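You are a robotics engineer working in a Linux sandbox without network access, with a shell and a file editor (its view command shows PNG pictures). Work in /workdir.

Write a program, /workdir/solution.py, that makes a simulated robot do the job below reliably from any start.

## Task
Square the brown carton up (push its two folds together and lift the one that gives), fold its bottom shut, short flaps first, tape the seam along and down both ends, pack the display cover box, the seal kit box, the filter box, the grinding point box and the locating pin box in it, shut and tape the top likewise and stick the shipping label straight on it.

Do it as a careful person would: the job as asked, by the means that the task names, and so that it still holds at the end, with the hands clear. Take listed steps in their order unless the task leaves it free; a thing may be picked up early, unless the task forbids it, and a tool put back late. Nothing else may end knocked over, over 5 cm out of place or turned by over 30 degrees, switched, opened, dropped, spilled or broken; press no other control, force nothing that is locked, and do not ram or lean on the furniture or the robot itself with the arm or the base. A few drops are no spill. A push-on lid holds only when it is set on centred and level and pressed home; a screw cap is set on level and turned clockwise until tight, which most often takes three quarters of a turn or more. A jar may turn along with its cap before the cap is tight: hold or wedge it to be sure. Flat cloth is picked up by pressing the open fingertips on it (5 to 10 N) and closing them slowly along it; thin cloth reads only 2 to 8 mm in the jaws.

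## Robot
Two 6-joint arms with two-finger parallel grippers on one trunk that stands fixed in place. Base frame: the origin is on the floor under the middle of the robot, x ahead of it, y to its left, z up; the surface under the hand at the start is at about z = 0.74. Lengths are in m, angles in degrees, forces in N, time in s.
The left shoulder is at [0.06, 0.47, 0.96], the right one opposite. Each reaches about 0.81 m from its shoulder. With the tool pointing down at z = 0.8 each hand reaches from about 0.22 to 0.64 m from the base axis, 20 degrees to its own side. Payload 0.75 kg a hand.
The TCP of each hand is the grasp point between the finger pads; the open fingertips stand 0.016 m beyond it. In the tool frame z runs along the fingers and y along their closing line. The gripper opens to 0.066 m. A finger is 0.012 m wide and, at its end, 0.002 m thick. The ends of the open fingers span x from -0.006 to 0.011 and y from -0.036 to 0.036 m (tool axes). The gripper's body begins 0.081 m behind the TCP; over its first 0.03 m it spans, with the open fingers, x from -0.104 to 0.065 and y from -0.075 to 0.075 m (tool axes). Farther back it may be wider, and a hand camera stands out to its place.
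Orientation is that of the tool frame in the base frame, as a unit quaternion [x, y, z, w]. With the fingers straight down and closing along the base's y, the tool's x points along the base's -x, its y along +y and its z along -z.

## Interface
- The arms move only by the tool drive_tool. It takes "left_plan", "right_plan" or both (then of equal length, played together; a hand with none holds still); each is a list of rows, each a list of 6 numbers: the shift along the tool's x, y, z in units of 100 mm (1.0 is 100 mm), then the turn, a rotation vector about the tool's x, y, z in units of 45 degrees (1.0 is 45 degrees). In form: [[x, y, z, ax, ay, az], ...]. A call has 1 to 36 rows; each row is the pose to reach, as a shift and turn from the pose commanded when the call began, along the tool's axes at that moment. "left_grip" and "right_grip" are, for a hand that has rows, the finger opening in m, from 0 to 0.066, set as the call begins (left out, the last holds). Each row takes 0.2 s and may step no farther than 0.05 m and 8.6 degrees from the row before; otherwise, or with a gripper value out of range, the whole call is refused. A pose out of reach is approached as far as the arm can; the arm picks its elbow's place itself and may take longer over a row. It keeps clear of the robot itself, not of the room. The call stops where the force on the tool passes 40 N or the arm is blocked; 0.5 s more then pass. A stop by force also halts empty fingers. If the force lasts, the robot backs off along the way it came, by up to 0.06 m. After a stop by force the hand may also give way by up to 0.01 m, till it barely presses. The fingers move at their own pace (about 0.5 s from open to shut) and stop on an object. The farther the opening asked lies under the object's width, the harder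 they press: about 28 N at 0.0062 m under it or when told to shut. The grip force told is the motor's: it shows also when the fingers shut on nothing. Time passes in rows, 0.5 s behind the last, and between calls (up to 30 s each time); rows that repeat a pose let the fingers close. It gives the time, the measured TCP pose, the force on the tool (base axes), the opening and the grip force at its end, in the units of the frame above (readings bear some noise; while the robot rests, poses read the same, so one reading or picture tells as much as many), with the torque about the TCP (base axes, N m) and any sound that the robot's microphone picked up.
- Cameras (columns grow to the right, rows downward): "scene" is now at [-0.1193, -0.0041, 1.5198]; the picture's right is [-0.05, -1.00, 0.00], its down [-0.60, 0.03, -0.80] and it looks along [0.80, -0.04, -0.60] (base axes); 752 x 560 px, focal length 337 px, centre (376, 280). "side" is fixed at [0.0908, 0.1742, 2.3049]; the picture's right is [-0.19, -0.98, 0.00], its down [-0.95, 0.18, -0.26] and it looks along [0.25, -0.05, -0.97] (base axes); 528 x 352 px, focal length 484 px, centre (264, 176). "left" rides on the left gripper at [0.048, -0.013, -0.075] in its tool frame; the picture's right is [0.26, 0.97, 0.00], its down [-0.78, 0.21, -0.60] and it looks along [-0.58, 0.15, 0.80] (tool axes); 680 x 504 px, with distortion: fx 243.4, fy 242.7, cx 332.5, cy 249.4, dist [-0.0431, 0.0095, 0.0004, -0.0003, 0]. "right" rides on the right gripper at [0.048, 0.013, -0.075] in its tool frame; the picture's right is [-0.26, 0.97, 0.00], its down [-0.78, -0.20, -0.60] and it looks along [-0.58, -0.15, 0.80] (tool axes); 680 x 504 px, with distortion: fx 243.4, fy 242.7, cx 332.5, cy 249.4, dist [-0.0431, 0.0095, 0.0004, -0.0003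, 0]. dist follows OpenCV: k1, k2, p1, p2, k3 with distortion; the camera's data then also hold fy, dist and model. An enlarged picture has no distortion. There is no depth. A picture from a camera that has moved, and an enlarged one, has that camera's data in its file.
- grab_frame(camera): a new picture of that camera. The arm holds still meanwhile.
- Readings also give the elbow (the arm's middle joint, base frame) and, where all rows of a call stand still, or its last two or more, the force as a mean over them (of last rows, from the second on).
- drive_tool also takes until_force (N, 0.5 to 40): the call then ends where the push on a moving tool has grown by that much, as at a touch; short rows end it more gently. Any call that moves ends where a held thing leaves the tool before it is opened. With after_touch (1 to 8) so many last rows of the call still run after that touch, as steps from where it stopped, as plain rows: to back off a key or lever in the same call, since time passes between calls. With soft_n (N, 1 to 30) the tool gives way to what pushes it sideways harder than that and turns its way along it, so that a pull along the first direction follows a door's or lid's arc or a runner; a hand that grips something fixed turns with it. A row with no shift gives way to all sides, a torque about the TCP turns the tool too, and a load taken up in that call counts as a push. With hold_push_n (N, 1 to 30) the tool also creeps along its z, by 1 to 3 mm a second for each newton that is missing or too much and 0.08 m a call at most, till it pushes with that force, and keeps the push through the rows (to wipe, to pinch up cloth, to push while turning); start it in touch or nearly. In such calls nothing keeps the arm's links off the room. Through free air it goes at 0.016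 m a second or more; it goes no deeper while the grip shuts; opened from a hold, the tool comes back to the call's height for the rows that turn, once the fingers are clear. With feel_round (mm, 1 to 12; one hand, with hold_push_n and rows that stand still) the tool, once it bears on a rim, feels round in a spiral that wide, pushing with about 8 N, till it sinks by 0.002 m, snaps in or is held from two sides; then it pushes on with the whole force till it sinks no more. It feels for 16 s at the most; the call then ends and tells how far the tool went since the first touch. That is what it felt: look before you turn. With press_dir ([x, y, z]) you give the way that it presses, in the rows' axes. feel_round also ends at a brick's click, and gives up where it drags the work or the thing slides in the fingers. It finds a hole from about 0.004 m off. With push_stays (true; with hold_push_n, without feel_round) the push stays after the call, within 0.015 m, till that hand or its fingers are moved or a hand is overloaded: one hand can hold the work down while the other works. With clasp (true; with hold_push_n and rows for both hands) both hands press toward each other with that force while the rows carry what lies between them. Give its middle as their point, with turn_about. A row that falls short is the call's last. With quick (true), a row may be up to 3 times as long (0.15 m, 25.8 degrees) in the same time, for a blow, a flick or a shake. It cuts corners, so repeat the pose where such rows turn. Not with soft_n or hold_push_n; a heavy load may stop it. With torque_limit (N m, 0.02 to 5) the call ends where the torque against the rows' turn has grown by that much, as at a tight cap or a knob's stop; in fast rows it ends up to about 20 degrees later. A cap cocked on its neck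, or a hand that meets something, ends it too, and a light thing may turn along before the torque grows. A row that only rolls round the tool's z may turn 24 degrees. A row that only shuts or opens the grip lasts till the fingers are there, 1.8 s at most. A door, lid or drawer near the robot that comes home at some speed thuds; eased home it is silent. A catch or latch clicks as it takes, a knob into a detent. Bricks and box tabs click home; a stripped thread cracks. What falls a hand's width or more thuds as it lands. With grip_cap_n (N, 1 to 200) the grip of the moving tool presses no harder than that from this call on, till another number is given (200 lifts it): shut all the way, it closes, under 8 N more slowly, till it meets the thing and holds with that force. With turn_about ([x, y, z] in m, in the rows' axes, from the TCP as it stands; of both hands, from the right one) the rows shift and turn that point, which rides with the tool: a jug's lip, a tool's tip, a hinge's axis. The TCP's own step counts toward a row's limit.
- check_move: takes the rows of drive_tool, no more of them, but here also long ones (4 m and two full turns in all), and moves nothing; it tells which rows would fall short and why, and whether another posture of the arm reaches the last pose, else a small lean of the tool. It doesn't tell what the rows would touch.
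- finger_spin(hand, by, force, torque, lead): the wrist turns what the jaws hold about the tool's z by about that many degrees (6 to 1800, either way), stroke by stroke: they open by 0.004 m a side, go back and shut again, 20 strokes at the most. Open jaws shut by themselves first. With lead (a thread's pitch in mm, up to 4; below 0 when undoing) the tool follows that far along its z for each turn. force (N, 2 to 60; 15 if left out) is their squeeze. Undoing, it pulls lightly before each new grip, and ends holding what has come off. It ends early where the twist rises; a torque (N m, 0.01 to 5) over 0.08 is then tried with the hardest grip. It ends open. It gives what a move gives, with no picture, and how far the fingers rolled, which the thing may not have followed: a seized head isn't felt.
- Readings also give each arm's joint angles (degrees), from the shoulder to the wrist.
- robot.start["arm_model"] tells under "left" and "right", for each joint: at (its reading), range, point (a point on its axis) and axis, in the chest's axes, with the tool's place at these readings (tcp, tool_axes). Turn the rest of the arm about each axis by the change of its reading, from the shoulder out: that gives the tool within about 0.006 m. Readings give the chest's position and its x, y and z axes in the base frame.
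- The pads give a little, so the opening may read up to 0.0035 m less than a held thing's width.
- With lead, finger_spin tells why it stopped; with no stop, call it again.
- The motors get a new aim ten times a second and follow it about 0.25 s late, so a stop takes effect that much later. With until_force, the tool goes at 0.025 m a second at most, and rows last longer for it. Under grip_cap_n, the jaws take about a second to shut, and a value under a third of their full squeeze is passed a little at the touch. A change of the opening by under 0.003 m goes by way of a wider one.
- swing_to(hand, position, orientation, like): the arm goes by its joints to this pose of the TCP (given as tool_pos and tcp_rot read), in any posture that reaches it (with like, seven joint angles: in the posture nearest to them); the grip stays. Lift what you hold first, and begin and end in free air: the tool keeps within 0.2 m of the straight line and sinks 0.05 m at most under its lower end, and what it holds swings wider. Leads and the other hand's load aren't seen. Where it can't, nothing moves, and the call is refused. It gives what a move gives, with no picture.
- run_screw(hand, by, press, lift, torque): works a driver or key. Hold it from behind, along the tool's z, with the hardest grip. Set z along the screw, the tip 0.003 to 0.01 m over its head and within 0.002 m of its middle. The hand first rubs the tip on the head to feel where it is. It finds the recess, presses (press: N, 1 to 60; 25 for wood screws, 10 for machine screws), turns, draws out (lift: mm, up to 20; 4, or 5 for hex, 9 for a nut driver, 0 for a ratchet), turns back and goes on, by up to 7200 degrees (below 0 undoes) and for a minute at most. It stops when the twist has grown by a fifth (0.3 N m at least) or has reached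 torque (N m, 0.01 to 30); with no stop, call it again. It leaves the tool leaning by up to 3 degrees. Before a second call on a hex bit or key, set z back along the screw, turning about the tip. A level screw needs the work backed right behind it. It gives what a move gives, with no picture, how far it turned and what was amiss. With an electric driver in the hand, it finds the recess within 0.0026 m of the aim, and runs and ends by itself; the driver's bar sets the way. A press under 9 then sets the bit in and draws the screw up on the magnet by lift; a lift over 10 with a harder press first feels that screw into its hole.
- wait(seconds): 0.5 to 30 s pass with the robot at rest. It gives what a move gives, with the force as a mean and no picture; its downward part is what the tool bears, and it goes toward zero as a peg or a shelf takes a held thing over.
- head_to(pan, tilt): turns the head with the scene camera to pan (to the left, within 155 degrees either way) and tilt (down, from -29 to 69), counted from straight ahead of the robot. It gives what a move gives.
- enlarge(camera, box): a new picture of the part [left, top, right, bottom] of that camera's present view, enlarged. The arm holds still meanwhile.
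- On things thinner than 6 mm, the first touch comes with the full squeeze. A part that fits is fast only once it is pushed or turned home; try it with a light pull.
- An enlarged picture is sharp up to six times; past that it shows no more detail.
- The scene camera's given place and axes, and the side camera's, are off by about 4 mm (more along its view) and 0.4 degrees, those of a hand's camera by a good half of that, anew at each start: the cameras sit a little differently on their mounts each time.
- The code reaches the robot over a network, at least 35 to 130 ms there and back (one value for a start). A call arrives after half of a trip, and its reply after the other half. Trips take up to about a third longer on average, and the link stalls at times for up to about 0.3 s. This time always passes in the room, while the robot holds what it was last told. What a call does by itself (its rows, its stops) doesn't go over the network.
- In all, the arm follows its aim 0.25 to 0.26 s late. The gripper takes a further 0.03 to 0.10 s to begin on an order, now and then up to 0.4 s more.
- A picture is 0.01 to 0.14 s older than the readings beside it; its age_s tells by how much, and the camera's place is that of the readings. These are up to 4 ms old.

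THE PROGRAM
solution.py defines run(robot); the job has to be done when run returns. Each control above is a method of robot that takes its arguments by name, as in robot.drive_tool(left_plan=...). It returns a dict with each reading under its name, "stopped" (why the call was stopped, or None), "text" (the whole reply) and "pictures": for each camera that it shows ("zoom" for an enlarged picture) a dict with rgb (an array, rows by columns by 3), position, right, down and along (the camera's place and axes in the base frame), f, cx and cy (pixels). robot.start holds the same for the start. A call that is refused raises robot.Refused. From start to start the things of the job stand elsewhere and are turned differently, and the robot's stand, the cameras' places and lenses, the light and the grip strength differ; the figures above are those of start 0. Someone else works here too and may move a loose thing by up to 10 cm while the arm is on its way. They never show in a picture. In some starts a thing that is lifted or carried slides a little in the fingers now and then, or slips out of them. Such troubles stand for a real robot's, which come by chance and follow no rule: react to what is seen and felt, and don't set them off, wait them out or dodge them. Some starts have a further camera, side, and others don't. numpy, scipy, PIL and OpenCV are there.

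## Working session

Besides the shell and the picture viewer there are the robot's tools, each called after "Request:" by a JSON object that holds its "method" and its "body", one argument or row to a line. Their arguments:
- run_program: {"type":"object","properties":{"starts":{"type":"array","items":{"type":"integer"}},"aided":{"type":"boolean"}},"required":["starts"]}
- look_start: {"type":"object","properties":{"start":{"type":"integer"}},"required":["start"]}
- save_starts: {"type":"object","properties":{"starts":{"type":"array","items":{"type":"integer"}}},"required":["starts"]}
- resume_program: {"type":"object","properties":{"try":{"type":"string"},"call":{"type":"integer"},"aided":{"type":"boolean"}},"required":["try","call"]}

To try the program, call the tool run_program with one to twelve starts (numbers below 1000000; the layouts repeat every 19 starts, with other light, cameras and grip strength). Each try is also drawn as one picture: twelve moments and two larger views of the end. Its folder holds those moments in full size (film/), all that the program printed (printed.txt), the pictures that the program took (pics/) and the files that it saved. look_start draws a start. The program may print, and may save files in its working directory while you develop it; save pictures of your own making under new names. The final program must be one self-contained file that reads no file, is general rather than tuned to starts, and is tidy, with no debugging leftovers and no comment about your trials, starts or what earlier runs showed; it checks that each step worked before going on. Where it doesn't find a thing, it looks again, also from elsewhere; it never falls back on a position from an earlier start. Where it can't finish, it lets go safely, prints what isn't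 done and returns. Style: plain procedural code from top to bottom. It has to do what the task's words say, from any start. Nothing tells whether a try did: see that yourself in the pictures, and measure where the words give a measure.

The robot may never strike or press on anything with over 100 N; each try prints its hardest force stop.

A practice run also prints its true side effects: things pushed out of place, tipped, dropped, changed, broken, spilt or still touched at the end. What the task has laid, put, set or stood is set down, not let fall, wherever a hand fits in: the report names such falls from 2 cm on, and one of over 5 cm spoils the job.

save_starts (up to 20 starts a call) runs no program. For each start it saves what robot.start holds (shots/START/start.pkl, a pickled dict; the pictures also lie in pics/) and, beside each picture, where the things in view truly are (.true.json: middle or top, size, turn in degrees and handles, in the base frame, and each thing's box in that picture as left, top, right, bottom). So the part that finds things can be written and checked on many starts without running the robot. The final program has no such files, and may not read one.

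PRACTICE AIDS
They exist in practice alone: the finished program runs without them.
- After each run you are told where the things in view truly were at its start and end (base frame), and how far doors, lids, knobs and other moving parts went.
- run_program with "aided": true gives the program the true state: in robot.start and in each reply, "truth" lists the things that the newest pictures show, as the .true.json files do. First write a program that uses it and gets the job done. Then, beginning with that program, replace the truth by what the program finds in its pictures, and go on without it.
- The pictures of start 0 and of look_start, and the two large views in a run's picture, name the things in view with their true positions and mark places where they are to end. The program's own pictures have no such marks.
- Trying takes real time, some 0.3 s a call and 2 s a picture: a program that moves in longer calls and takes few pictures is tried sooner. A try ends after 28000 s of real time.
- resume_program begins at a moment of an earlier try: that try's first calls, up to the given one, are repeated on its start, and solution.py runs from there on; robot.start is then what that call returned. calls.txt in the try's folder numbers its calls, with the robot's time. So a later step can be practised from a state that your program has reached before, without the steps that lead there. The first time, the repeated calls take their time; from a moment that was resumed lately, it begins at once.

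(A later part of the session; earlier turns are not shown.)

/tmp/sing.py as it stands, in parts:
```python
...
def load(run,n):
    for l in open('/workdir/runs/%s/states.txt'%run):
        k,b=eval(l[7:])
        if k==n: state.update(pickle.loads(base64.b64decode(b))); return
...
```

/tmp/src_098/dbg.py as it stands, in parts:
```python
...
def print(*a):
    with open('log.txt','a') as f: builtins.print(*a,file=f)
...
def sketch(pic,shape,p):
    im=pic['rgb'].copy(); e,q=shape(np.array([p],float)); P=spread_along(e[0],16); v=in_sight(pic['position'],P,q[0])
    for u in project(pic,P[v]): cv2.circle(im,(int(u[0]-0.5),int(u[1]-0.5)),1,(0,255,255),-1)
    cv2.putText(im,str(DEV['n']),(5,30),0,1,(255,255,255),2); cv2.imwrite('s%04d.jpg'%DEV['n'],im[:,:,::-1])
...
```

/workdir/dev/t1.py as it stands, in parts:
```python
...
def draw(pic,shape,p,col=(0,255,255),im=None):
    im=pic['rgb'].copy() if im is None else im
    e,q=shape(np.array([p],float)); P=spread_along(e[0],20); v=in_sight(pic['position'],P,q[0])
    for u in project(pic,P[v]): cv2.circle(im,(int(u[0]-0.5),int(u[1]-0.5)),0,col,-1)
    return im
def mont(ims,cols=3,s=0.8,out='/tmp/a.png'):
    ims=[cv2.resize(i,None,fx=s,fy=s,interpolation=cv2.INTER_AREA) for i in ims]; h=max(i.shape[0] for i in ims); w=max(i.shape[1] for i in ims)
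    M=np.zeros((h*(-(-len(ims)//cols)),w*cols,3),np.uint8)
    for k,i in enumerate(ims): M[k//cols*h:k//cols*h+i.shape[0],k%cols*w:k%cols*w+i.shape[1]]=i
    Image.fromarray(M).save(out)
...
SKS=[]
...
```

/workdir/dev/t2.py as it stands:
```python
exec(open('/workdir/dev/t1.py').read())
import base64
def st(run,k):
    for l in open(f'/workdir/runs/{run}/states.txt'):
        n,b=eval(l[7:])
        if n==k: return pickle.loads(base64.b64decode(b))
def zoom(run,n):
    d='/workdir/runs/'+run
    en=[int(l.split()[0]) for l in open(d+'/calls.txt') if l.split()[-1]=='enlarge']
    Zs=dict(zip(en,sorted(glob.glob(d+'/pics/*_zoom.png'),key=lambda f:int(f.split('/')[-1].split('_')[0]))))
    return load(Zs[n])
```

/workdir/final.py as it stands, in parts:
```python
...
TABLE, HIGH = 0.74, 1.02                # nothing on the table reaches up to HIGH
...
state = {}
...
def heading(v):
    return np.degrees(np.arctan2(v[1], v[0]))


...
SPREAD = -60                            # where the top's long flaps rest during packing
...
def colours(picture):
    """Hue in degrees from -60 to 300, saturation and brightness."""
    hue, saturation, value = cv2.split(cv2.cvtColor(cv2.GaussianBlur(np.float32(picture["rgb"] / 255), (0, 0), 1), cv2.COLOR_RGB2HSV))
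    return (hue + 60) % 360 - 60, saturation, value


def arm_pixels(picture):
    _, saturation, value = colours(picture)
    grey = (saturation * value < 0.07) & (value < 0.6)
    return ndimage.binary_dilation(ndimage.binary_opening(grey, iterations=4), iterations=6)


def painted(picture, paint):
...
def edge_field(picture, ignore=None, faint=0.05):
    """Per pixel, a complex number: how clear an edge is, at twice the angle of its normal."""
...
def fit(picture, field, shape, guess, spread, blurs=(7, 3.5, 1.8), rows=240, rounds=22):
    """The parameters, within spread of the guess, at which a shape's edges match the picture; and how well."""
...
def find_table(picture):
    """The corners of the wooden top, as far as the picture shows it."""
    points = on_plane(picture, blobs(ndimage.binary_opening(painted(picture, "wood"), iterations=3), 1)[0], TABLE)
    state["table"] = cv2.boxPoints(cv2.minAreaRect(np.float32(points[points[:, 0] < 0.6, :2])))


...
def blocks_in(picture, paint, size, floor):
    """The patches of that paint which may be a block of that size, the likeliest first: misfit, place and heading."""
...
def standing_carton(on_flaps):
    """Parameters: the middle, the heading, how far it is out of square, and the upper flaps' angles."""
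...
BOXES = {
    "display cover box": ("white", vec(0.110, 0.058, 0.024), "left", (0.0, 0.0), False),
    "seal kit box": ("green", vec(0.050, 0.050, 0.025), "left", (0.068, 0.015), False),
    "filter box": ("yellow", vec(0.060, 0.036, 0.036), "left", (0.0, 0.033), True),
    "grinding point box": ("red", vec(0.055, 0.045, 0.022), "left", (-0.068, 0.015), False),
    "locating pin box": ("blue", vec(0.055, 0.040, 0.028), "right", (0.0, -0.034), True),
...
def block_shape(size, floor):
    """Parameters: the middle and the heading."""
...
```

```bash
cd /workdir; cat src/c_see.py src/c_things.py
```

```text
# ---------------------------------------------------------------- seeing
# A shape is a function from rows of parameters to edges (row, edge, end, xyz) and panels (row, panel, corner, xyz).

def project(picture, points):
    rays = np.asarray(points) - picture["position"]
    sideways = np.stack([rays @ picture["right"], rays @ picture["down"]], axis=-1)
    return vec(picture["cx"], picture["cy"]) + picture["f"] * sideways / np.maximum(rays @ picture["along"], 0.01)[..., None]


def on_plane(picture, pixels, height):
    """The points at that height which the pixels show."""
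    sideways = (np.asarray(pixels, float) + 0.5 - vec(picture["cx"], picture["cy"])) / picture["f"]
    rays = picture["along"] + sideways @ np.array([picture["right"], picture["down"]])
    return picture["position"] + rays * ((height - picture["position"][2]) / rays[..., 2:])


def displaced(picture, shift, turn):
    axes = turn @ np.column_stack([picture["right"], picture["down"], picture["along"]])
    return dict(picture, position=picture["position"] + shift, right=axes[:, 0], down=axes[:, 1], along=axes[:, 2])


def remounted(picture, error):
    """The picture with its camera shifted and turned by error, which is in the camera's axes."""
    axes = np.column_stack([picture["right"], picture["down"], picture["along"]])
    return displaced(picture, axes @ error[:3], Rotation.from_rotvec(axes @ error[3:], degrees=True).as_matrix())


def overview():
    picture = remounted(call("grab_frame", camera="scene")["pictures"]["scene"], state["camera error"])
    state["view"] = dict(picture, rgb=None, size=vec(*picture["rgb"].shape[1::-1]))
    return picture


def enlarged(camera, box):
    return call("enlarge", camera=camera, box=np.round(box).astype(int).tolist())["pictures"]["zoom"]


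def look_at(point, radius):
    """An enlarged scene picture of that much room round a point."""
    view, size = state["view"], state["view"]["size"]
    half = min(view["f"] * radius / ((point - view["position"]) @ view["along"]), size[1] / 2) * size / size[1]
    middle = np.clip(project(view, point), half, size - half)
    return remounted(enlarged("scene", np.r_[middle - half, middle + half]), state["camera error"])


def hand_view(hand, part):
    """A part of a hand camera's view, given in shares of its size, free of distortion."""
    picture = enlarged(hand, vec(*part) * np.tile(state["picture size"][hand], 2))
    read, true = read_pose(hand), measured(hand)
    turn = true[1] @ read[1].T
    position = true[0] + turn @ (picture["position"] - read[0]) + state[hand]["camera aside"] * true[1][:, 1]
    return displaced(picture, position - picture["position"], turn)


def colours(picture):
    """Hue in degrees from -60 to 300, saturation and brightness."""
    hue, saturation, value = cv2.split(cv2.cvtColor(cv2.GaussianBlur(np.float32(picture["rgb"] / 255), (0, 0), 1), cv2.COLOR_RGB2HSV))
    return (hue + 60) % 360 - 60, saturation, value


def arm_pixels(picture):
    _, saturation, value = colours(picture)
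    grey = (saturation * value < 0.07) & (value < 0.6)
    return ndimage.binary_dilation(ndimage.binary_opening(grey, iterations=4), iterations=6)


def painted(picture, paint):
    hue, saturation, value = colours(picture)
    if paint == "white":
        return (saturation < 0.2) & (value > 0.5)
    low, high, least = {"red": (-20, 14, 0.4), "wood": (22, 42, 0.25), "yellow": (40, 68, np.where(hue > 53, 0.4, 0.6)),
                        "green": (80, 170, 0.22), "blue": (200, 245, 0.33)}[paint]
    return (hue > low) & (hue < high) & (saturation > least) & (value > 0.12)


def blobs(mask, least):
    """The pixels (column, row) of each patch of a mask, largest first; thin gaps are bridged."""
    labels, _ = ndimage.label(ndimage.binary_dilation(mask))
    found = [np.argwhere((labels[window] == i + 1) & mask[window])[:, ::-1] + (window[1].start, window[0].start)
             for i, window in enumerate(ndimage.find_objects(labels))]
    return sorted((pixels for pixels in found if len(pixels) >= least), key=len, reverse=True)


def edge_field(picture, ignore=None, faint=0.05):
    """Per pixel, a complex number: how clear an edge is, at twice the angle of its normal."""
    light = cv2.GaussianBlur(np.log(np.float32(picture["rgb"]) + 20), (0, 0), 1.3)
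    light = light + 1.5 * (light - light.mean(axis=2, keepdims=True))
    slope = cv2.Sobel(light, -1, 1, 0, scale=1 / 8) + 1j * cv2.Sobel(light, -1, 0, 1, scale=1 / 8)
    field = (slope ** 2).mean(axis=2)
    strength = np.sqrt(abs(field)) + 1e-6
    field = field / (strength * (strength + faint))
    return field if ignore is None else field * ~ignore


def spread_along(ends, count=10):
    share = ((np.arange(count) + 0.5) / count)[:, None]
    return ends[..., :1, :] * (1 - share) + ends[..., 1:, :] * share


def in_sight(eye, points, panels):
    """Which points no panel hides; the panels are parallelograms."""
    corner, u, v = panels[:, 0], panels[:, 1] - panels[:, 0], panels[:, 3] - panels[:, 0]
    to_panel = np.linalg.inv(np.stack([u, v, np.cross(u, v)], axis=-1))
    start = np.einsum("pij,pj->pi", to_panel, eye - corner)
    way = np.einsum("pij,...j->...pi", to_panel, points - eye)
    share = -start[:, 2] / (way[..., 2] + 1e-12)
    hit = start[:, :2] + share[..., None] * way[..., :2]
    return ~((share > 0) & (share < 0.993) & (abs(hit - 0.5) < 0.499).all(axis=-1)).any(axis=-1)


def edge_support(picture, field, edges):
    """How well the picture shows each piece of each edge, and the pieces' lengths in pixels."""
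    ends = project(picture, edges)
    way = (ends[..., 1, :] - ends[..., 0, :]) @ np.array([1, 1j])
    pixels = np.float32(spread_along(ends) - 0.5)
    found = cv2.remap(field, pixels.reshape(len(ends), -1, 2), None, cv2.INTER_LINEAR).reshape(pixels.shape)
    twice = -(way / (abs(way) + 1e-9)) ** 2
    return found[..., 0] * twice.real[..., None] + found[..., 1] * twice.imag[..., None], abs(way)[..., None]


def fit(picture, field, shape, guess, spread, blurs=(7, 3.5, 1.8), rows=240, rounds=22):
    """The parameters, within spread of the guess, at which a shape's edges match the picture; and how well."""
    guess, spread, random = np.asarray(guess, float), np.asarray(spread, float), np.random.default_rng(0)
    crowd, best = random.uniform(-1, 1, (rows, len(guess))), np.zeros(len(guess))
    for blur in blurs:
        blurred = cv2.GaussianBlur(np.float32(np.dstack([field.real, field.imag])), (0, 0), blur)
        edges, panels = shape((guess + best * spread)[None])
        shown = (abs(spread_along(project(picture, edges)) / field.shape[::-1] - 0.5) < 0.5).all(axis=-1)
        weights = edge_support(picture, blurred, edges)[1] * in_sight(picture["position"], spread_along(edges[0]), panels[0]) * shown

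        def merit(rows):
            support = edge_support(picture, blurred, shape(guess + rows * spread)[0])[0]
            return (support * weights).sum(axis=(1, 2)) / weights.sum() - 0.004 * (rows ** 2).sum(axis=1)

        crowd = np.clip(crowd + random.normal(0, 0.01 * blur, crowd.shape), -1, 1)
        merits = merit(crowd)
        for _ in range(rounds):
            leader = crowd[random.choice(np.argsort(-merits)[:rows // 8], rows)]
            pull, mix = random.uniform(0.3, 1, (2, rows, 1))
            trial = crowd + pull * (leader - crowd) + 0.6 * mix * (random.permutation(crowd) - random.permutation(crowd))
            trial = np.clip(np.where(random.random(crowd.shape) < 0.85, trial, crowd), -1, 1)
            tried = merit(trial)
            crowd[tried > merits], merits = trial[tried > merits], np.maximum(tried, merits)
        best = crowd[merits.argmax()].copy()
    return guess + best * spread, merits.max()


def panel(middle, u, v):
    return np.stack([middle - u - v, middle + u - v, middle + u + v, middle - u + v], axis=-2)


def outlined(panels):
    panels = np.stack(panels, axis=1)
    return np.stack([panels, np.roll(panels, 1, axis=2)], axis=3).reshape(len(panels), -1, 2, 3), panels


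def levels(degrees):
    return cos(degrees) * X + sin(degrees) * Y


# ---------------------------------------------------------------- getting ready

HEAD_POSES = ((0, 48), (18, 42), (-18, 54))
# Where each hand shows its shut fingertips to the scene camera: x, distance from the middle, z, azimuth, pitch.
SHOWINGS = ((0.32, 0.41, 0.9, 0, 90), (0.28, 0.38, 0.92, 60, 20), (0.26, 0.35, 0.98, 60, 40), (0.28, 0.12, 1.04, 120, 50),
            (0.37, 0.14, 0.92, 140, 50), (0.46, 0.12, 0.9, 90, 90), (0.46, 0.12, 0.9, 90, 50), (0.43, 0.13, 0.91, 30, 20),
            (0.31, 0.33, 0.94, 0, 15))
ZERO_ERROR_SIZE, CAMERA_ERROR_SIZE = vec(1.5, 0.4, 0.3, 3.5, 1, 0), vec(0.003, 0.003, 0.006, 0.3, 0.3, 0.3)


def turn_head(pan, tilt):
    call("head_to", pan=pan, tilt=tilt)
    return overview()


def search(name, find):
    """What find returns, looking again from other head poses while that is None."""
    found = find()
    if found is None:
        for head in HEAD_POSES[1:]:
            turn_head(*head)
            found = find()
            if found is not None:
                break
        turn_head(*HEAD_POSES[0])
    if found is None:
        raise Trouble(f"the {name} is not to be seen")
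    return found


def tip_pixel(picture, hand):
    """Where the picture shows the dark wedge of the shut fingers end, or None."""
    tip, (_, saturation, value), reach = fingertip(hand), colours(picture), 70
    dark = (value < 0.55 * np.percentile(value, 80)) & (saturation * value < 0.12)
    wedge = np.array([(x * thick, y * wide, -back) for back, thick, wide in ((0, 0.002, 0.001), (0.02, 0.007, 0.008))
                      for x in (-1, 1) for y in (-1, 1)])
    corners = project(picture, tip + wedge @ measured(hand)[1].T) - project(picture, tip)
    behind, offsets = unit(corners[4:].mean(axis=0)), np.dstack(np.mgrid[-reach:reach + 1, -reach:reach + 1][::-1])
    near = offsets @ behind < (corners[4:] @ behind).min()
    inside = near & (cv2.fillConvexPoly(np.zeros(near.shape), cv2.convexHull(np.int32(np.round(corners + reach))), 1) > 0)
    halo = near & ndimage.binary_dilation(inside, iterations=9) & ~inside
    match = cv2.filter2D(np.float32(dark), -1, np.float32(inside / inside.sum() - halo / halo.sum()), borderType=cv2.BORDER_CONSTANT)
    _, best, _, pixel = cv2.minMaxLoc(match)
    if best < 0.65:
        return None
    pixels = np.argwhere(dark)[:, ::-1]
    pixels = pixels[np.linalg.norm(pixels - pixel, axis=1) < 18]
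    return pixels[pixels @ behind < (pixels @ behind).min() + 4].mean(axis=0) + 0.5


def show_tip(hand, x, aside, z, azimuth, pitch):
    tip, ahead = vec(x, SIDE[hand] * aside, z), aim(-SIDE[hand] * azimuth, pitch)[:, 2]
    line = np.cross(ahead, tip - state["view"]["position"])
    swing(hand, min((tip_at(tip, frame(ahead, side * line)) for side in (-1, 1)), key=lambda each: abs(inverse(hand, each)[5])))


def camera_aside(hand):
    """How far off to the side a hand's camera is mounted, by its own view of the shut fingers as they point down."""
    picture, tip = hand_view(hand, (0.3, 0.2, 0.7, 0.6)), fingertip(hand)
    pixel = tip_pixel(picture, hand)
    return 0.0 if pixel is None else (tip - on_plane(picture, pixel - 0.5, tip[2])) @ measured(hand)[1][:, 1]


def calibrate():
    """Find the joints' zero errors and the cameras' mounting errors from where the fingertips are seen."""
    sights = []
    move(left=wanted("left"), right=wanted("right"), left_grip=0, right_grip=0)
    asides = {hand: [camera_aside(hand)] for hand in HANDS}
    for showing in SHOWINGS:
        for hand in HANDS:
            show_tip(hand, *showing)
        wait(0.5)
        for hand in HANDS:
            picture = look_at(fingertip(hand), 0.08)
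            pixel = tip_pixel(picture, hand)
            if pixel is not None:
                sights.append((hand, joint_angles(hand), picture, pixel))
            if showing[-1] == 90:
                asides[hand].append(camera_aside(hand))

    def errors(row):
        return dict(zip(HANDS, row[:12].reshape(2, 6) * ZERO_ERROR_SIZE)), row[12:] * CAMERA_ERROR_SIZE

    def misses(row):
        zeros, camera = errors(row)
        for hand, q, picture, pixel in sights:
            tip = tip_of(forward(hand, q + zeros[hand]))
            yield (project(remounted(picture, camera), tip) - pixel) * np.linalg.norm(tip - picture["position"]) / picture["f"]

    def residuals(row, scale):
        return np.r_[np.ravel([miss / 0.0012 / np.sqrt(1 + np.linalg.norm(miss) / scale) for miss in misses(row)]), row]

    row = optimize.least_squares(residuals, np.zeros(18), args=(0.003,), max_nfev=12).x
    sights = [sight for sight, miss in zip(sights, misses(row)) if np.linalg.norm(miss) < 0.006]
    if min(sum(sight[0] == hand for sight in sights) for hand in HANDS) < 4:
        raise Trouble("the fingertips are not to be seen")
    row = optimize.least_squares(residuals, row, args=(0.02,), max_nfev=8).x
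    zeros, state["camera error"] = errors(row)
    note('calib', len(sights), zeros, state["camera error"], np.round(1000 * np.linalg.norm(list(misses(row)), axis=1), 1))
    for hand in HANDS:
        state[hand].update({"zero error": zeros[hand], "camera aside": np.median(asides[hand])}); note('asides', np.array(asides[hand]))


def get_ready():
    park()
    turn_head(*HEAD_POSES[0])
    calibrate()
    park()
    find_table(overview())
    survey()


def find_table(picture):
    """The corners of the wooden top, as far as the picture shows it."""
    points = on_plane(picture, blobs(ndimage.binary_opening(painted(picture, "wood"), iterations=3), 1)[0], TABLE)
    state["table"] = cv2.boxPoints(cv2.minAreaRect(np.float32(points[points[:, 0] < 0.6, :2])))


def table_edge(y):
    """The x of the table's near edge."""
    near = state["table"][np.argsort(state["table"][:, 0])[:2]]
    return np.polyval(np.polyfit(near[:, 1], near[:, 0], 1), y)


def on_table(point):
    return table_edge(point[1]) - 0.03 < point[0] < 0.9 and state["table"][:, 1].min() < point[1] < state["table"][:, 1].max()


# ---------------------------------------------------------------- finding boxes and the label

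COMPASS = levels(np.arange(0, 360, 15)[:, None])[:, :2]
CORNERS = np.array([(x, y, z) for x in (-0.5, 0.5) for y in (-0.5, 0.5) for z in (0, 1)])


def fit_block(picture, pixels, size, floor):
    """The misfit in m, place and heading at which a block of that size best fills a patch of pixels."""
    extent = ((pixels + 0.5) @ COMPASS.T).max(axis=0) + 0.3
    start = on_plane(picture, (pixels.min(axis=0) + pixels.max(axis=0)) / 2, floor + size[2] / 2)
    scale = np.linalg.norm(start - picture["position"]) / picture["f"]

    def misfit(row):
        corners = vec(row[0], row[1], floor) + CORNERS * size @ rot(Z, 1000 * row[2]).T
        return ((project(picture, corners) @ COMPASS.T).max(axis=0) - extent) * scale

    fits = [optimize.least_squares(misfit, (start[0], start[1], yaw / 1000), loss="soft_l1", f_scale=0.001, max_nfev=25)
            for yaw in (0, 45, 90, 135)]
< truncated lines 309-333 >
...nel(wall + (HEIGHT / 2 + flap - LONG_FLAP) * up + LONG_FLAP / 2 * way, (half - 0.002) * side, LONG_FLAP / 2 * way)]
        if lower_flaps:
            panels.append(panel(wall - (HEIGHT + flap) / 2 * up, (half - 0.002) * side, flap / 2 * up))
    return panels


def flat_carton(rows):
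    """Parameters as for lying_carton: the upper layer's outline, slots and creases."""
    x, y, yaw = rows.T[..., None]
    along = levels(yaw)
    middle, deep = x * X + y * Y + (TABLE + 0.008) * Z, np.cross(Z, along)
    spans = ((-0.036, 0.076), (0.152, 0.11))
    return outlined([panel(middle + ahead * along + away * deep, half * along, length * deep)
                     for ahead, half in spans for away, length in ((-0.089, 0.038), (0.089, 0.038))]
                    + [panel(middle + 0.075 * along, 0.187 * along, 0.05 * deep)])


def lying_carton(rows):
    """Parameters: the middle of the wall that it lies on, that wall's heading, and how far it is erected."""
    x, y, yaw, erected = rows.T[..., None]
    along = levels(yaw)
    across = cos(erected) * along + sin(erected) * Z
    middle = x * X + y * Y + (TABLE + CARD / 2) * Z + (WIDTH - CARD) / 2 * across
    return outlined(carton_panels(middle, along, across, np.cross(along, Z), (0, 0, 0, 0)))


def standing_carton(on_flaps):
    """Parameters: the middle, the heading, how far it is out of square, and the upper flaps' angles."""
    def shape(rows):
        x, y, yaw, skew, *flaps = rows.T[..., None]
        middle = x * X + y * Y + (TABLE + HEIGHT / 2 + on_flaps * LONG_FLAP) * Z
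        return outlined(carton_panels(middle, levels(yaw), levels(yaw + 90 + skew), Z + 0 * x, flaps, on_flaps))
    return shape


def match(shape, point, radius, guess, spread, least, carton=True):
    """Look at a point and fit a shape there; None if it does not match."""
    picture = look_at(point, radius)
    ignore = arm_pixels(picture) | (carton & ndimage.binary_dilation(painted(picture, "white"), iterations=6))
    found, merit = fit(picture, edge_field(picture, ignore), shape, guess, spread)
    note('match', found, round(merit, 3)); sketch(picture, shape, found)
    return found if merit > least else None


def find_slots(picture):
    """The flat carton's place and heading, roughly, from the two dark slots between its flaps."""
    grid = np.stack([*np.mgrid[0.1:0.8:0.002, -0.2:0.35:0.002], np.full((350, 275), TABLE + 0.008)], axis=-1)
    light = np.log(np.float32(picture["rgb"][..., 0]) + 20)
    dark = np.minimum(cv2.morphologyEx(light, cv2.MORPH_BLACKHAT, np.ones((1, 11))), 0.5) * ~painted(picture, "white")
    dark = cv2.remap(cv2.GaussianBlur(dark, (0, 0), 1.5), np.float32(project(picture, grid) - 0.5), None, cv2.INTER_LINEAR)
    found = []
    for yaw in range(-124, -55, 2):
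        def seen(spots):
            steps = np.round(np.outer(spots, level(yaw + 90)[:2]) / 0.002).astype(int)
            return np.mean([np.roll(dark, -step, axis=(0, 1)) for step in steps], axis=0)
        slot, between = np.linspace(0.055, 0.115, 9), np.linspace(-0.04, 0.04, 9)
        merit = np.minimum(seen(slot), seen(-slot)) - 0.7 * seen(between)
        found.append((merit.max(), *(grid.reshape(-1, 3)[merit.argmax()] - 0.041 * level(yaw))[:2], yaw))
    note('slots', np.round(max(found), 3))
    return max(found)[1:]


def find_flat_carton():
    rough = find_slots(look_at(vec(0.42, 0.05, TABLE), 0.3))
    middle = vec(*rough[:2], TABLE) + WIDTH / 2 * level(rough[2])
    found = match(flat_carton, middle, 0.2, rough, (0.012, 0.008, 3), 0.1)
    return None if found is None else (vec(*found[:2], 0), level(found[2]))


def find_fallen_carton():
    """Like find_lying_carton, for one that has sunk back most of the way; its slots then show farther off than they are."""
    x, y, yaw = find_slots(look_at(vec(0.42, 0.05, TABLE), 0.3))
    middle = vec(x - 0.028, y - 0.015, TABLE)
    found = match(lying_carton, middle + WIDTH / 2 * level(yaw), 0.22, (*middle[:2], yaw, 20), (0.032, 0.025, 5, 18), 0.1)
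    return None if found is None else (vec(*found[:2], 0), level(found[2]), found[3])


def find_lying_carton(middle, along):
    """The middle and heading of the wall that it lies on, and how far it is erected; or None."""
    for erected, spread, least in ((92, (0.03, 0.045, 10, 9), 0.19), (70, (0.07, 0.11, 18, 60), 0.17)):
        found = match(lying_carton, middle + (TABLE + 0.06) * Z, 0.24, (*middle[:2], heading(along), erected), spread, least)
        if found is not None and abs(found[3] - erected) < 0.9 * spread[3]:
            return vec(*found[:2], 0), level(found[2]), found[3]
    return None


def match_carton(flaps, leeway, wide=False):
    """Look at the standing carton and note its middle and heading. Returns the angles of the upper flaps, or None."""
    (centre, along), (radius, place, turn, least) = state["carton"], (0.28, 0.12, 35, 0.18) if wide else (0.19, 0.025, 12, 0.165)
    found = match(standing_carton(state["bottom up"]), centre + (top_height() - 0.03) * Z, radius,
                  (*centre[:2], heading(along), 0, *flaps), (place, place, turn, 10, *[leeway] * 4), least)
    if found is None:
        return None
    state["carton"] = vec(*found[:2], 0), level(found[2] + found[3] / 3)
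    return list(found[4:])


def find_carton(flaps, leeway=25):
    return search("carton", lambda: match_carton(flaps, leeway) or match_carton(flaps, leeway, wide=True))


def top_height():
    return TABLE + HEIGHT + state["bottom up"] * LONG_FLAP


# ---------------------------------------------------------------- finding the tape gun
# Gun axes: u from the handle to the roller, v toward the roll's side, w along the roller.

ROLL, ROLL_RADIUS, CORE_RADIUS, TAPE_WIDTH = vec(0.127, 0.022, 0), 0.054, 0.0375, 0.048
ROLLER, ROLLER_RADIUS = vec(0.232, -0.037, 0), 0.012
PLATE_EDGES = (((0.0525, 0.038), (0.0725, 0.037)), ((0.0525, 0.038), (0.0525, 0.025)), ((0.067, -0.0177), (0.095, -0.022)))
GUN_HEIGHT = TABLE + 0.029              # of its middle plane as it lies


def gun_outline(eye):
    """Edges and hiding panels of the gun in its own frame, as seen from eye."""
    edges, panels, face = [], [], TAPE_WIDTH / 2 * Z

    def arc(centre, radius, middle, sweep, count):
        points = centre + radius * levels(middle + np.linspace(-sweep, sweep, count + 1)[:, None])
        edges.extend(zip(points[:-1], points[1:]))
        return points

    for centre, radius, end, count in ((ROLL, ROLL_RADIUS, face, 12), (ROLLER, ROLLER_RADIUS, 1.1 * face, 5)):
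        facing, sweep = heading(eye - centre), np.degrees(np.arccos(min(radius / np.linalg.norm((eye - centre)[:2]), 0.9)))
        rim = arc(centre - face, radius, facing, sweep, count)
        arc(centre + end, radius, facing, *((180, 2 * count) if eye[2] > end[2] else (sweep, count)))
        edges += [(point, point + 2 * face) for point in rim[[0, -1]]]
        panels.append(panel(centre, 0.95 * radius * sin(sweep) * level(facing + 90), face))
        panels += [panel(centre + face, 0.93 * radius * level(turn), 0.25 * radius * level(turn + 90)) for turn in range(0, 180, 30)]
    arc(ROLL + face, CORE_RADIUS, 0, 180, 24)
    section = sorted((vec(0, 0.012 * cos(turn), 0.0175 * sin(turn)) for turn in range(0, 360, 10)),
                     key=lambda point: wrap(heading((point - eye)[1:]) - heading(-eye[1:])))
    edges += [(side + u * X, side + (u + 0.02) * X) for side in (section[0], section[-1]) for u in np.linspace(-0.056, 0.044, 6)]
    edges += [(vec(0.0655, -0.005, 0.0145), vec(0.0655, 0.005, 0.0145))]
    panels.append(panel(0.45 * (section[0] + section[-1]), 0.064 * X, 0.45 * (section[0] - section[-1])))
    edges += [(vec(*start, -0.0226), vec(*end, -0.0226)) for start, end in PLATE_EDGES]
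    leaves, meets = ROLL + ROLL_RADIUS * level(27), ROLLER - ROLLER_RADIUS * level(27)
    edges += [(leaves + side * face, meets + side * face) for side in (-1, 1)]
    panels.append(panel((leaves + meets) / 2, (meets - leaves) / 2, 0.95 * face))
    return np.array(edges), np.array(panels)


def gun_at(picture, origin, axes, pivot, basis=np.eye(3), hiding=np.zeros((0, 4, 3))):
    """Parameters, in the axes of basis: a shift, and a turn about pivot (a point of the gun) in degrees."""
    edges, panels = gun_outline(axes.T @ (picture["position"] - origin))

    def shape(rows):
        turns = Rotation.from_rotvec(rows[:, 3:] @ basis.T, degrees=True).as_matrix() @ axes
        places = (origin + axes @ pivot + rows[:, :3] @ basis.T)[:, None, None]
        moved = [places + (points - pivot) @ turns.transpose(0, 2, 1)[:, None] for points in (edges, panels)]
        return moved[0], np.concatenate([moved[1], np.broadcast_to(hiding, (len(rows), *hiding.shape))], axis=1)
    return shape


# ---------------------------------------------------------------- the loose things

# name: paint, size, hand, place in the carton (along, across), and whether it lies on the first box
BOXES = {
    "display cover box": ("white", vec(0.110, 0.058, 0.024), "left", (0.0, 0.0), False),
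    "seal kit box": ("green", vec(0.050, 0.050, 0.025), "left", (0.068, 0.015), False),
    "filter box": ("yellow", vec(0.060, 0.036, 0.036), "left", (0.0, 0.033), True),
    "grinding point box": ("red", vec(0.055, 0.045, 0.022), "left", (-0.068, 0.015), False),
    "locating pin box": ("blue", vec(0.055, 0.040, 0.028), "right", (0.0, -0.034), True),
}
LABEL, FEEDER_TOP = vec(0.114, 0.076, 0.0005), 0.815
BODY_FRONT, BODY_TOP = 0.165, 0.9       # of the robot's stand


def block_shape(size, floor):
    """Parameters: the middle and the heading."""
    def shape(rows):
        x, y, yaw = rows.T[..., None]
        u, v, w = size[0] / 2 * levels(yaw), size[1] / 2 * levels(yaw + 90), size[2] / 2 * Z + 0 * x
        middle = x * X + y * Y + floor * Z + w
        return outlined([panel(middle + w, u, v)] + [panel(middle + side * out, across, w) for out, across in ((u, v), (v, u))
                                                     for side in (-1, 1) if size[2] > 0.01])
    return shape


def find_block(paint, size, floor, picture):
    """Place and heading of a block, from a picture of the table and a closer look; or None."""
    found = []
    for _, place, along in blocks_in(picture, paint, size, floor)[:3]:
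        near = look_at(place + floor * Z, 0.12)
        for _, spot, along in blocks_in(near, paint, size, floor):
            if np.linalg.norm(spot - place) < 0.04:
                field = edge_field(near)
                for turn in (0, 25, -25, 90):
                    row, merit = fit(near, field, block_shape(size, floor), (*spot[:2], heading(along) + turn), (0.02, 0.02, 14),
                                     rows=100, rounds=14)
                    note('block', paint, row, round(merit, 2)); sketch(near, block_shape(size, floor), row)
                    found.append((merit, vec(*row[:2], 0), level(row[2])))
                    if merit > 0.42:
                        return found[-1][1:]
                break
    best = max(found, key=lambda each: each[0], default=None)
    return best[1:] if best and best[0] > 0.33 else None


def find_box(name, picture=None):
    return find_block(*BOXES[name][:2], TABLE, picture or overview())


def find_label(picture=None):
    found = find_block("white", LABEL, FEEDER_TOP, picture or overview())
    return found and (found[0], found[1] * np.sign(found[1][0]))


def find_gun(picture=None):
    """The middle of the lying gun's handle and the way to its roller, or None."""
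    picture = picture or overview()
    reds = [on_plane(picture, pixels, GUN_HEIGHT + 0.02) for pixels in blobs(ndimage.binary_opening(painted(picture, "red")), 30)]
    reds = [(points.mean(axis=0) * (1, 1, 0), sorted(cv2.minAreaRect(np.float32(points[:, :2]))[1])) for points in reds]
    for hub in (middle for middle, sides in reds if 0.055 < sides[0] and sides[1] < 0.095 and on_table(middle)):
        for handle in (middle for middle, sides in reds if sides[1] > 0.09 and 0.08 < np.linalg.norm(middle - hub) < 0.17):
            yaw = heading(hub - handle) - heading(ROLL)
            lying = gun_at(picture, hub - rot(Z, yaw) @ ROLL + GUN_HEIGHT * Z, rot(Z, yaw), ROLL)
            found = match(lying, (hub + handle) / 2 + TABLE * Z, 0.17, np.zeros(6), (0.015, 0.015, 0, 0, 0, 12), 0.2, carton=False)
            if found is not None:
                return hub + found[:3] - rot(Z, yaw + found[5]) @ ROLL, level(yaw + found[5])
    return None


def survey():
    picture = overview()
    state["things"] = {name: find_box(name, picture) or search(name, lambda: find_box(name)) for name in BOXES}
    state["things"]["label"] = find_label(picture) or search("label", find_label)
    state["things"]["gun"] = state["gun's place"] = find_gun(picture) or search("tape gun", find_gun)


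def block(centre, along, length, width, top):
    """Something that stands on the table, for the hand to keep clear of."""
    return centre[:2], np.array([along[:2], np.cross(Z, along)[:2]]), vec(length, width) / 2, top


def obstacles(but=None):
    blocks = [block(0 * X, X, 2 * BODY_FRONT, 1.4, BODY_TOP)]
    for name, (place, along) in state["things"].items():
        if name == "label" and but != name:
            blocks.append(block(place + 0.02 * along, along, 0.15, 0.12, FEEDER_TOP))
        elif name == "gun":
            blocks += [block(place + rot(Z, heading(along)) @ vec(0.155, 0.012, 0), along, 0.17, 0.125, TABLE + 0.06),
                       block(place, along, 0.13, 0.024, TABLE + 0.047)]
        elif name != but:
            blocks.append(block(place, along, *BOXES[name][1] + TABLE * Z))
    return blocks


def hull(width):
    """Points on the hand in the tool frame, with the fingers that far apart."""
    points = []
    for back in np.linspace(0, 0.09, 7):
        for x in (-min(0.006 + 0.36 * back, 0.026), min(0.011 + 0.46 * back, 0.034)):
            points += [(x, side * (width / 2 + min(0.003 + 0.3 * back, 0.022)), back) for side in (-1, 1)]
    points += [(x, y, back) for x in (-0.028, 0.028) for y in np.linspace(-0.075, 0.075, 7) for back in (0.097, 0.125)]
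    points += [(x, y, back) for y in (-0.024, 0.024)
               for x, back in ((-0.065, 0.105), (-0.085, 0.1), (-0.104, 0.113), (-0.1, 0.15), (0.05, 0.08), (0.065, 0.09),
                               (0.06, 0.12), (0.04, 0.16), (0.04, 0.22), (-0.04, 0.22))]
    return np.array(points) * vec(1, 1, -1) + TIP[2] * Z


def clearance(target, points, blocks):
    points = target[0] + points @ target[1].T
    least = points[:, 2].min() - TABLE + 0.02
    for centre, axes, half, top in blocks:
        out = np.column_stack([abs((points[:, :2] - centre) @ axes.T) - half, points[:, 2] - top])
        least = min(least, (np.linalg.norm(np.maximum(out, 0), axis=1) + np.minimum(out.max(axis=1), 0)).min())
    return least


def feasible(hand, target):
    q = inverse(hand, target)
    return wrist_reach(hand, target) < REACH and (q > JOINT_LOW + 8).all() and (q < JOINT_HIGH - 8).all() and q[4] > 12
```

```bash
cd /workdir; cat dev/t1.py; sed -n 305,336p src/c_see.py; ls runs/098_start132/pics | sed -n 55,200p | grep png | tr '\n' ' '; tail -32 runs/098_start132/calls.txt; tail -22 runs/098_start122/calls.txt
```

```text
import sys,time,glob; sys.path.insert(0,'/workdir/dev')
from util import load
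exec(''.join(open(f).read() for f in sorted(glob.glob('/workdir/src/[a-z]_*.py'))))
np.set_printoptions(precision=4,suppress=True,linewidth=200)
from PIL import Image
def draw(pic,shape,p,col=(0,255,255),im=None):
    im=pic['rgb'].copy() if im is None else im
    e,q=shape(np.array([p],float)); P=spread_along(e[0],20); v=in_sight(pic['position'],P,q[0])
    for u in project(pic,P[v]): cv2.circle(im,(int(u[0]-0.5),int(u[1]-0.5)),0,col,-1)
    return im
def mont(ims,cols=3,s=0.8,out='/tmp/a.png'):
    ims=[cv2.resize(i,None,fx=s,fy=s,interpolation=cv2.INTER_AREA) for i in ims]; h=max(i.shape[0] for i in ims); w=max(i.shape[1] for i in ims)
    M=np.zeros((h*(-(-len(ims)//cols)),w*cols,3),np.uint8)
    for k,i in enumerate(ims): M[k//cols*h:k//cols*h+i.shape[0],k%cols*w:k%cols*w+i.shape[1]]=i
    Image.fromarray(M).save(out)
def L(run,n): return load(glob.glob('/workdir/runs/%03d_*/pics/%03d_*.png'%(run,n))[0])
import json
def truth(path):
    return {x['name']:x for x in json.load(open(path))['things']}
def shot(i):
    T={}
    for c in ('side','left','right','scene'):
        for f in glob.glob(f'/workdir/shots/{i}/pics/000_{c}.true.json'): T.update(truth(f))
    return load(f'/workdir/shots/{i}/pics/000_scene.png'),T
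import pickle
def data(d):
    out={}
    with open(d+'/data.pkl','rb') as f:
        while True:
            try: tag,pic,rd,tr=pickle.load(f)
            except EOFError: return out
            out[tag]=(pic,rd,{t['name']:t for t in tr or []})
def crop_look(pic,point,radius):
    "offline stand-in for look_at: enlarge part of a saved picture"
    size=vec(752,560); half=min(pic['f']*radius/((point-pic['position'])@pic['along']),280)*size/size[1]; mid=np.clip(project(pic,point),half,size-half); k=280/half[1]; o=mid-half
    M=np.array([[k,0,-(o[0]-0.5)*k-0.5],[0,k,-(o[1]-0.5)*k-0.5]])
    return dict(pic,rgb=cv2.warpAffine(pic['rgb'],M,(752,560),flags=cv2.INTER_CUBIC),f=pic['f']*k,cx=(pic['cx']-o[0])*k,cy=(pic['cy']-o[1])*k)
SKS=[]
def note(*a): pass
def sketch(pic,shape,p): SKS.append(draw(pic,shape,p))
import base64
def states(run):
    d=glob.glob('/workdir/runs/%s*'%run)[0]; S={}
    for l in open(d+'/states.txt'):
        n,b=eval(l[7:]); S[n]=b
    ns=[int(f[-8:-4]) for f in sorted(glob.glob(d+'/s0*.jpg'))]; Zs=sorted(glob.glob(d+'/pics/*_zoom.png'))[-len(ns):]
    return {n:(pickle.loads(base64.b64decode(S[n-1])),z) for n,z in zip(ns,Zs)}
def gstate(*a): pass
        return ((project(picture, corners) @ COMPASS.T).max(axis=0) - extent) * scale

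    fits = [optimize.least_squares(misfit, (start[0], start[1], yaw / 1000), loss="soft_l1", f_scale=0.001, max_nfev=25)
            for yaw in (0, 45, 90, 135)]
    best = min(fits, key=lambda result: result.cost)
    return abs(best.fun).mean(), vec(best.x[0], best.x[1], 0), level(1000 * best.x[2])


def blocks_in(picture, paint, size, floor):
    """The patches of that paint which may be a block of that size, the likeliest first: misfit, place and heading."""
    found = []
    for pixels in blobs(ndimage.binary_opening(ndimage.binary_closing(painted(picture, paint))), 30)[:25]:
        points = on_plane(picture, pixels, floor + size[2] / 2)
        if 0.5 < np.linalg.norm(np.ptp(points, axis=0)) / np.linalg.norm(size) < 2 and on_table(points.mean(axis=0)):
            found.append(fit_block(picture, pixels, size, floor))
    return sorted((each for each in found if each[0] < 0.016), key=lambda each: each[0])


# ---------------------------------------------------------------- finding the carton

def carton_panels(middle, along, across, up, upper_flaps, lower_flaps=True):
    """Walls and flaps; upper_flaps holds the angles of the far, near, left and right one."""
    long, short, panels = (LENGTH - CARD) / 2, (WIDTH - CARD) / 2, []
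    sides = ((along, long, across, short, SHORT_FLAP), (-along, long, across, short, SHORT_FLAP),
             (across, short, along, long, LONG_FLAP), (-across, short, along, long, LONG_FLAP))
    for (out, away, side, half, flap), angle in zip(sides, upper_flaps):
        wall, way = middle + away * out, cos(angle) * up - sin(angle) * out
        panels += [panel(wall, half * side, HEIGHT / 2 * up),
                   panel(wall + (HEIGHT / 2 + flap - LONG_FLAP) * up + LONG_FLAP / 2 * way, (half - 0.002) * side, LONG_FLAP / 2 * way)]
        if lower_flaps:
            panels.append(panel(wall - (HEIGHT + flap) / 2 * up, (half - 0.002) * side, flap / 2 * up))
    return panels
063_zoom.png 064_zoom.png 069_scene.png 070_scene.png 071_zoom.png 072_zoom.png 073_zoom.png 074_zoom.png 075_scene.png 076_zoom.png 078_scene.png 079_scene.png 080_zoom.png 082_scene.png 083_scene.png 085_scene.png 48 49.8 s swing_to
49 50.9 s wait
50 51.0 s enlarge
51 51.1 s enlarge
52 52.9 s swing_to
53 54.7 s swing_to
54 55.8 s wait
55 55.9 s enlarge
56 56.0 s enlarge
57 59.5 s swing_to
58 62.1 s swing_to
59 62.2 s grab_frame
60 62.3 s grab_frame
61 62.5 s enlarge
62 63.2 s enlarge
63 63.6 s enlarge
64 64.0 s enlarge
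65 64.5 s grab_frame
66 64.6 s enlarge
67 66.3 s head_to
68 66.3 s grab_frame
69 66.4 s grab_frame
70 66.6 s enlarge
71 68.5 s head_to
72 68.6 s grab_frame
73 68.7 s grab_frame
74 70.0 s head_to
75 70.1 s grab_frame
76 71.0 s drive_tool
77 71.8 s drive_tool
78 72.7 s swing_to
79 73.5 s swing_to
354 478.9 s drive_tool
355 479.6 s drive_tool
356 480.6 s drive_tool
357 481.6 s drive_tool
358 483.8 s drive_tool
359 485.9 s swing_to
360 486.0 s enlarge
361 486.7 s enlarge
362 488.5 s head_to
363 488.6 s grab_frame
364 488.6 s enlarge
365 489.2 s enlarge
366 491.1 s head_to
367 491.1 s grab_frame
368 491.2 s enlarge
369 491.7 s enlarge
370 493.4 s head_to
371 493.5 s grab_frame
372 494.3 s drive_tool
373 495.1 s drive_tool
374 495.9 s swing_to
375 496.7 s swing_to
```

```bash
cd /workdir; python3 -c "
import cv2,numpy as np
a=[cv2.resize(cv2.imread('runs/098_start132/pics/'+n+'.png'),(600,450)) for n in ['070_scene','074_zoom','076_zoom','080_zoom']]
b=[cv2.resize(cv2.imread('runs/098_start122/pics/'+n+'.png'),(600,450)) for n in ['405_zoom','406_zoom']]
cv2.imwrite('/tmp/a.png',np.vstack([np.hstack(a[:3]),np.hstack([a[3]]+b)]))"
```

```text
(no output)
```

View /tmp/a.png

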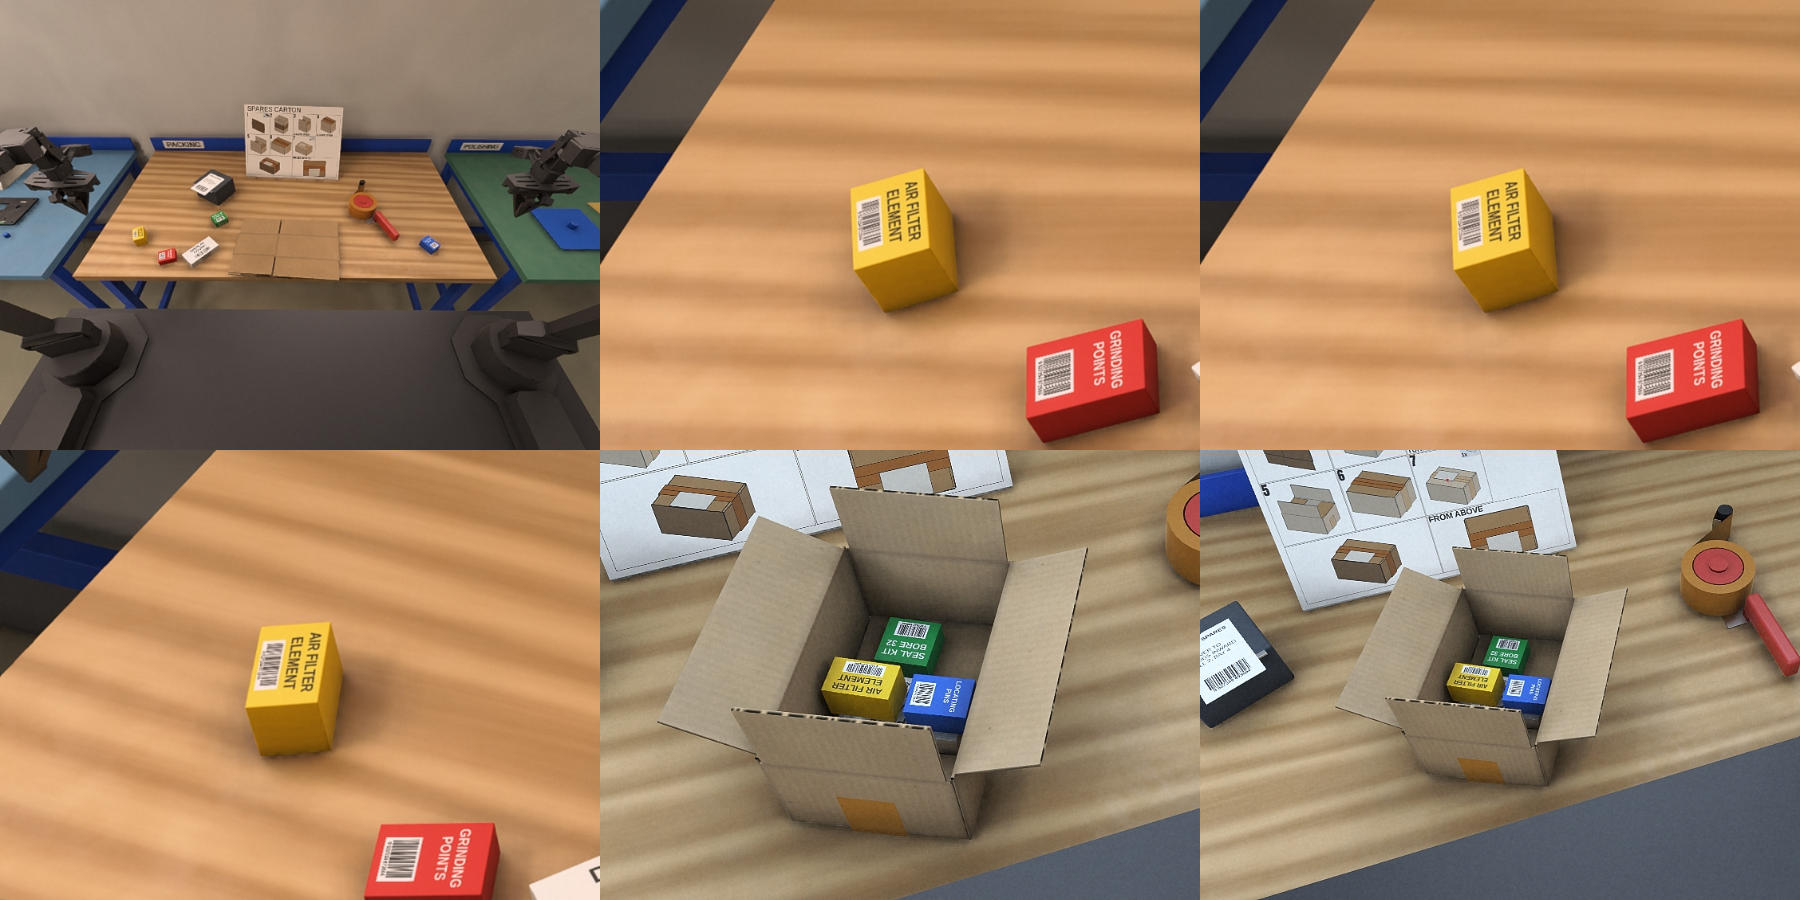

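```bash
cd /workdir; cat > /tmp/t.py <<'E'
exec(open('dev/t2.py').read())
def note(*a): print(*a)
state["camera error"]=np.zeros(6)
d='runs/098_start132/pics/'
find_table(load(d+'070_scene.png')); print(state['table'])
for n in ('070_scene','074_zoom','080_zoom'):
    p=load(d+n+'.png'); h,s,v=colours(p)
    print(n,[(round(a,4),b,round(heading(c))) for a,b,c in blocks_in(p,'yellow',BOXES['filter box'][1],TABLE)])
    if n=='074_zoom':
        for (x,y) in ((400,240),(400,310),(430,310),(400,360),(380,370),(100,400),(550,300)): print(x,y,h[y,x],s[y,x],v[y,x])
        SKS.append(np.uint8(painted(p,'yellow')[...,None]*p['rgb']))
        for _,spot,along in blocks_in(p,'yellow',BOXES['filter box'][1],TABLE):
            field=edge_field(p)
            for turn in (0,25,-25,90):
                row,m=fit(p,field,block_shape(BOXES['filter box'][1],TABLE),(*spot[:2],heading(along)+turn),(0.02,0.02,14),rows=100,rounds=14); print(row,m); sketch(p,block_shape(BOXES['filter box'][1],TABLE),row)
d='runs/098_start122/pics/'
print(sorted(glob.glob(d+'*zoom.png'))[-8:], SPREAD)
state['bottom up']=False
for f in sorted(glob.glob(d+'*zoom.png'))[-6:]:
    p=load(f); ignore=arm_pixels(p)|ndimage.binary_dilation(painted(p,'white'),iterations=6)
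    found,m=fit(p,edge_field(p,ignore),standing_carton(False),(0.388,0.006,-26,0,0,0,SPREAD,SPREAD),(0.025,0.025,12,10,25,25,25,25)); print(f,found,m); SKS.append(draw(dict(p,rgb=np.uint8(p['rgb']*(1-0.5*ignore[...,None]))),standing_carton(False),found))
mont(SKS,4,0.6)
E
python3 /tmp/t.py; grep -n "find_carton\|match_carton" src/*.py
```

```text
[[ 0.2186  0.7932]
 [ 0.2201 -0.6956]
 [ 0.5982 -0.6952]
 [ 0.5967  0.7936]]
070_scene [(np.float64(0.0142), array([0.5144, 0.5995, 0.    ]), 32)]
074_zoom [(np.float64(0.0102), array([0.5146, 0.6015, 0.    ]), 23)]
400 240 45.096786 0.68232673 0.94641817
400 310 43.715805 0.72573507 0.96401703
430 310 38.104446 0.884418 0.62573874
400 360 36.929047 0.9283245 0.5434827
380 370 36.86766 0.9272714 0.5260781
100 400 29.474442 0.45421547 0.9132061
550 300 27.899635 0.52059454 0.7392405
[ 0.4946  0.5815 22.8298] 0.26899681764993494
[ 0.499   0.5815 34.2887] 0.10258914607118977
[ 0.4992  0.5815 12.2632] 0.12870570476189702
[  0.4948   0.595  111.393 ] 0.19863307253403792
080_zoom [(np.float64(0.0086), array([0.513 , 0.6009, 0.    ]), 23)]
['runs/098_start122/pics/382_zoom.png', 'runs/098_start122/pics/385_zoom.png', 'runs/098_start122/pics/397_zoom.png', 'runs/098_start122/pics/398_zoom.png', 'runs/098_start122/pics/401_zoom.png', 'runs/098_start122/pics/402_zoom.png', 'runs/098_start122/pics/405_zoom.png', 'runs/098_start122/pics/406_zoom.png'] -60
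runs/098_start122/pics/397_zoom.png [  0.387    0.0046 -25.8641   0.6945  -5.0323  -0.0173 -65.1338 -57.8089] 0.14542023890682707
runs/098_start122/pics/398_zoom.png [  0.3871   0.0049 -26.0308  -0.3712  -2.4981  -1.5177 -66.7751 -57.2412] 0.13201559611305477
runs/098_start122/pics/401_zoom.png [  0.3876   0.0041 -25.8828   0.4648  -6.2488  12.535  -67.9639 -58.0099] 0.13630798894503507
runs/098_start122/pics/402_zoom.png [  0.3881   0.004  -25.8778  -0.2756  -5.1341  -0.656  -68.4418 -57.307 ] 0.13711581804355033
runs/098_start122/pics/405_zoom.png [  0.3847   0.0062 -25.7882   0.146   -6.0884   0.4181 -64.9001 -58.7961] 0.13648546714636117
runs/098_start122/pics/406_zoom.png [  0.3863   0.0061 -26.0004  -0.2267  -3.9519  -1.3827 -68.0043 -59.1281] 0.1352353864695191
src/c_see.py:419:def match_carton(flaps, leeway, wide=False):
src/c_see.py:430:def find_carton(flaps, leeway=25):
src/c_see.py:431:    return search("carton", lambda: match_carton(flaps, leeway) or match_carton(flaps, leeway, wide=True))
src/d_turn.py:69:    find_carton((0, 0, 0, 0)); cart()
src/d_turn.py:106:    find_carton((0, 0, 0, 0)); cart()
src/f_tape.py:234:    match_carton(SHUT, 2)
src/f_tape.py:320:            find_carton(SHUT, leeway=2); cart(); mark('aside')
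src/f_tape.py:329:        find_carton(SHUT, leeway=2)
src/f_tape.py:336:    if not taped or min(find_carton(SHUT)[2:]) < 78:
src/z_run.py:9:        if min(find_carton((85, 85, long_flaps, long_flaps))[:2]) > 68:
src/z_run.py:17:        if fold_long_flaps(*state["carton"], top_height(), start) and match_carton(SHUT, 2):
src/z_run.py:21:        if abs(find_carton((85, 85, 20, 10), leeway=45)[3]) < 12:
src/z_run.py:30:    find_carton((85, 85, 0, 0))
src/z_run.py:38:    if max(find_carton((0, 0, SPREAD, SPREAD))[2:]) > SPREAD + 20:
src/z_run.py:45:    find_carton((0, 0, SPREAD, SPREAD))
```

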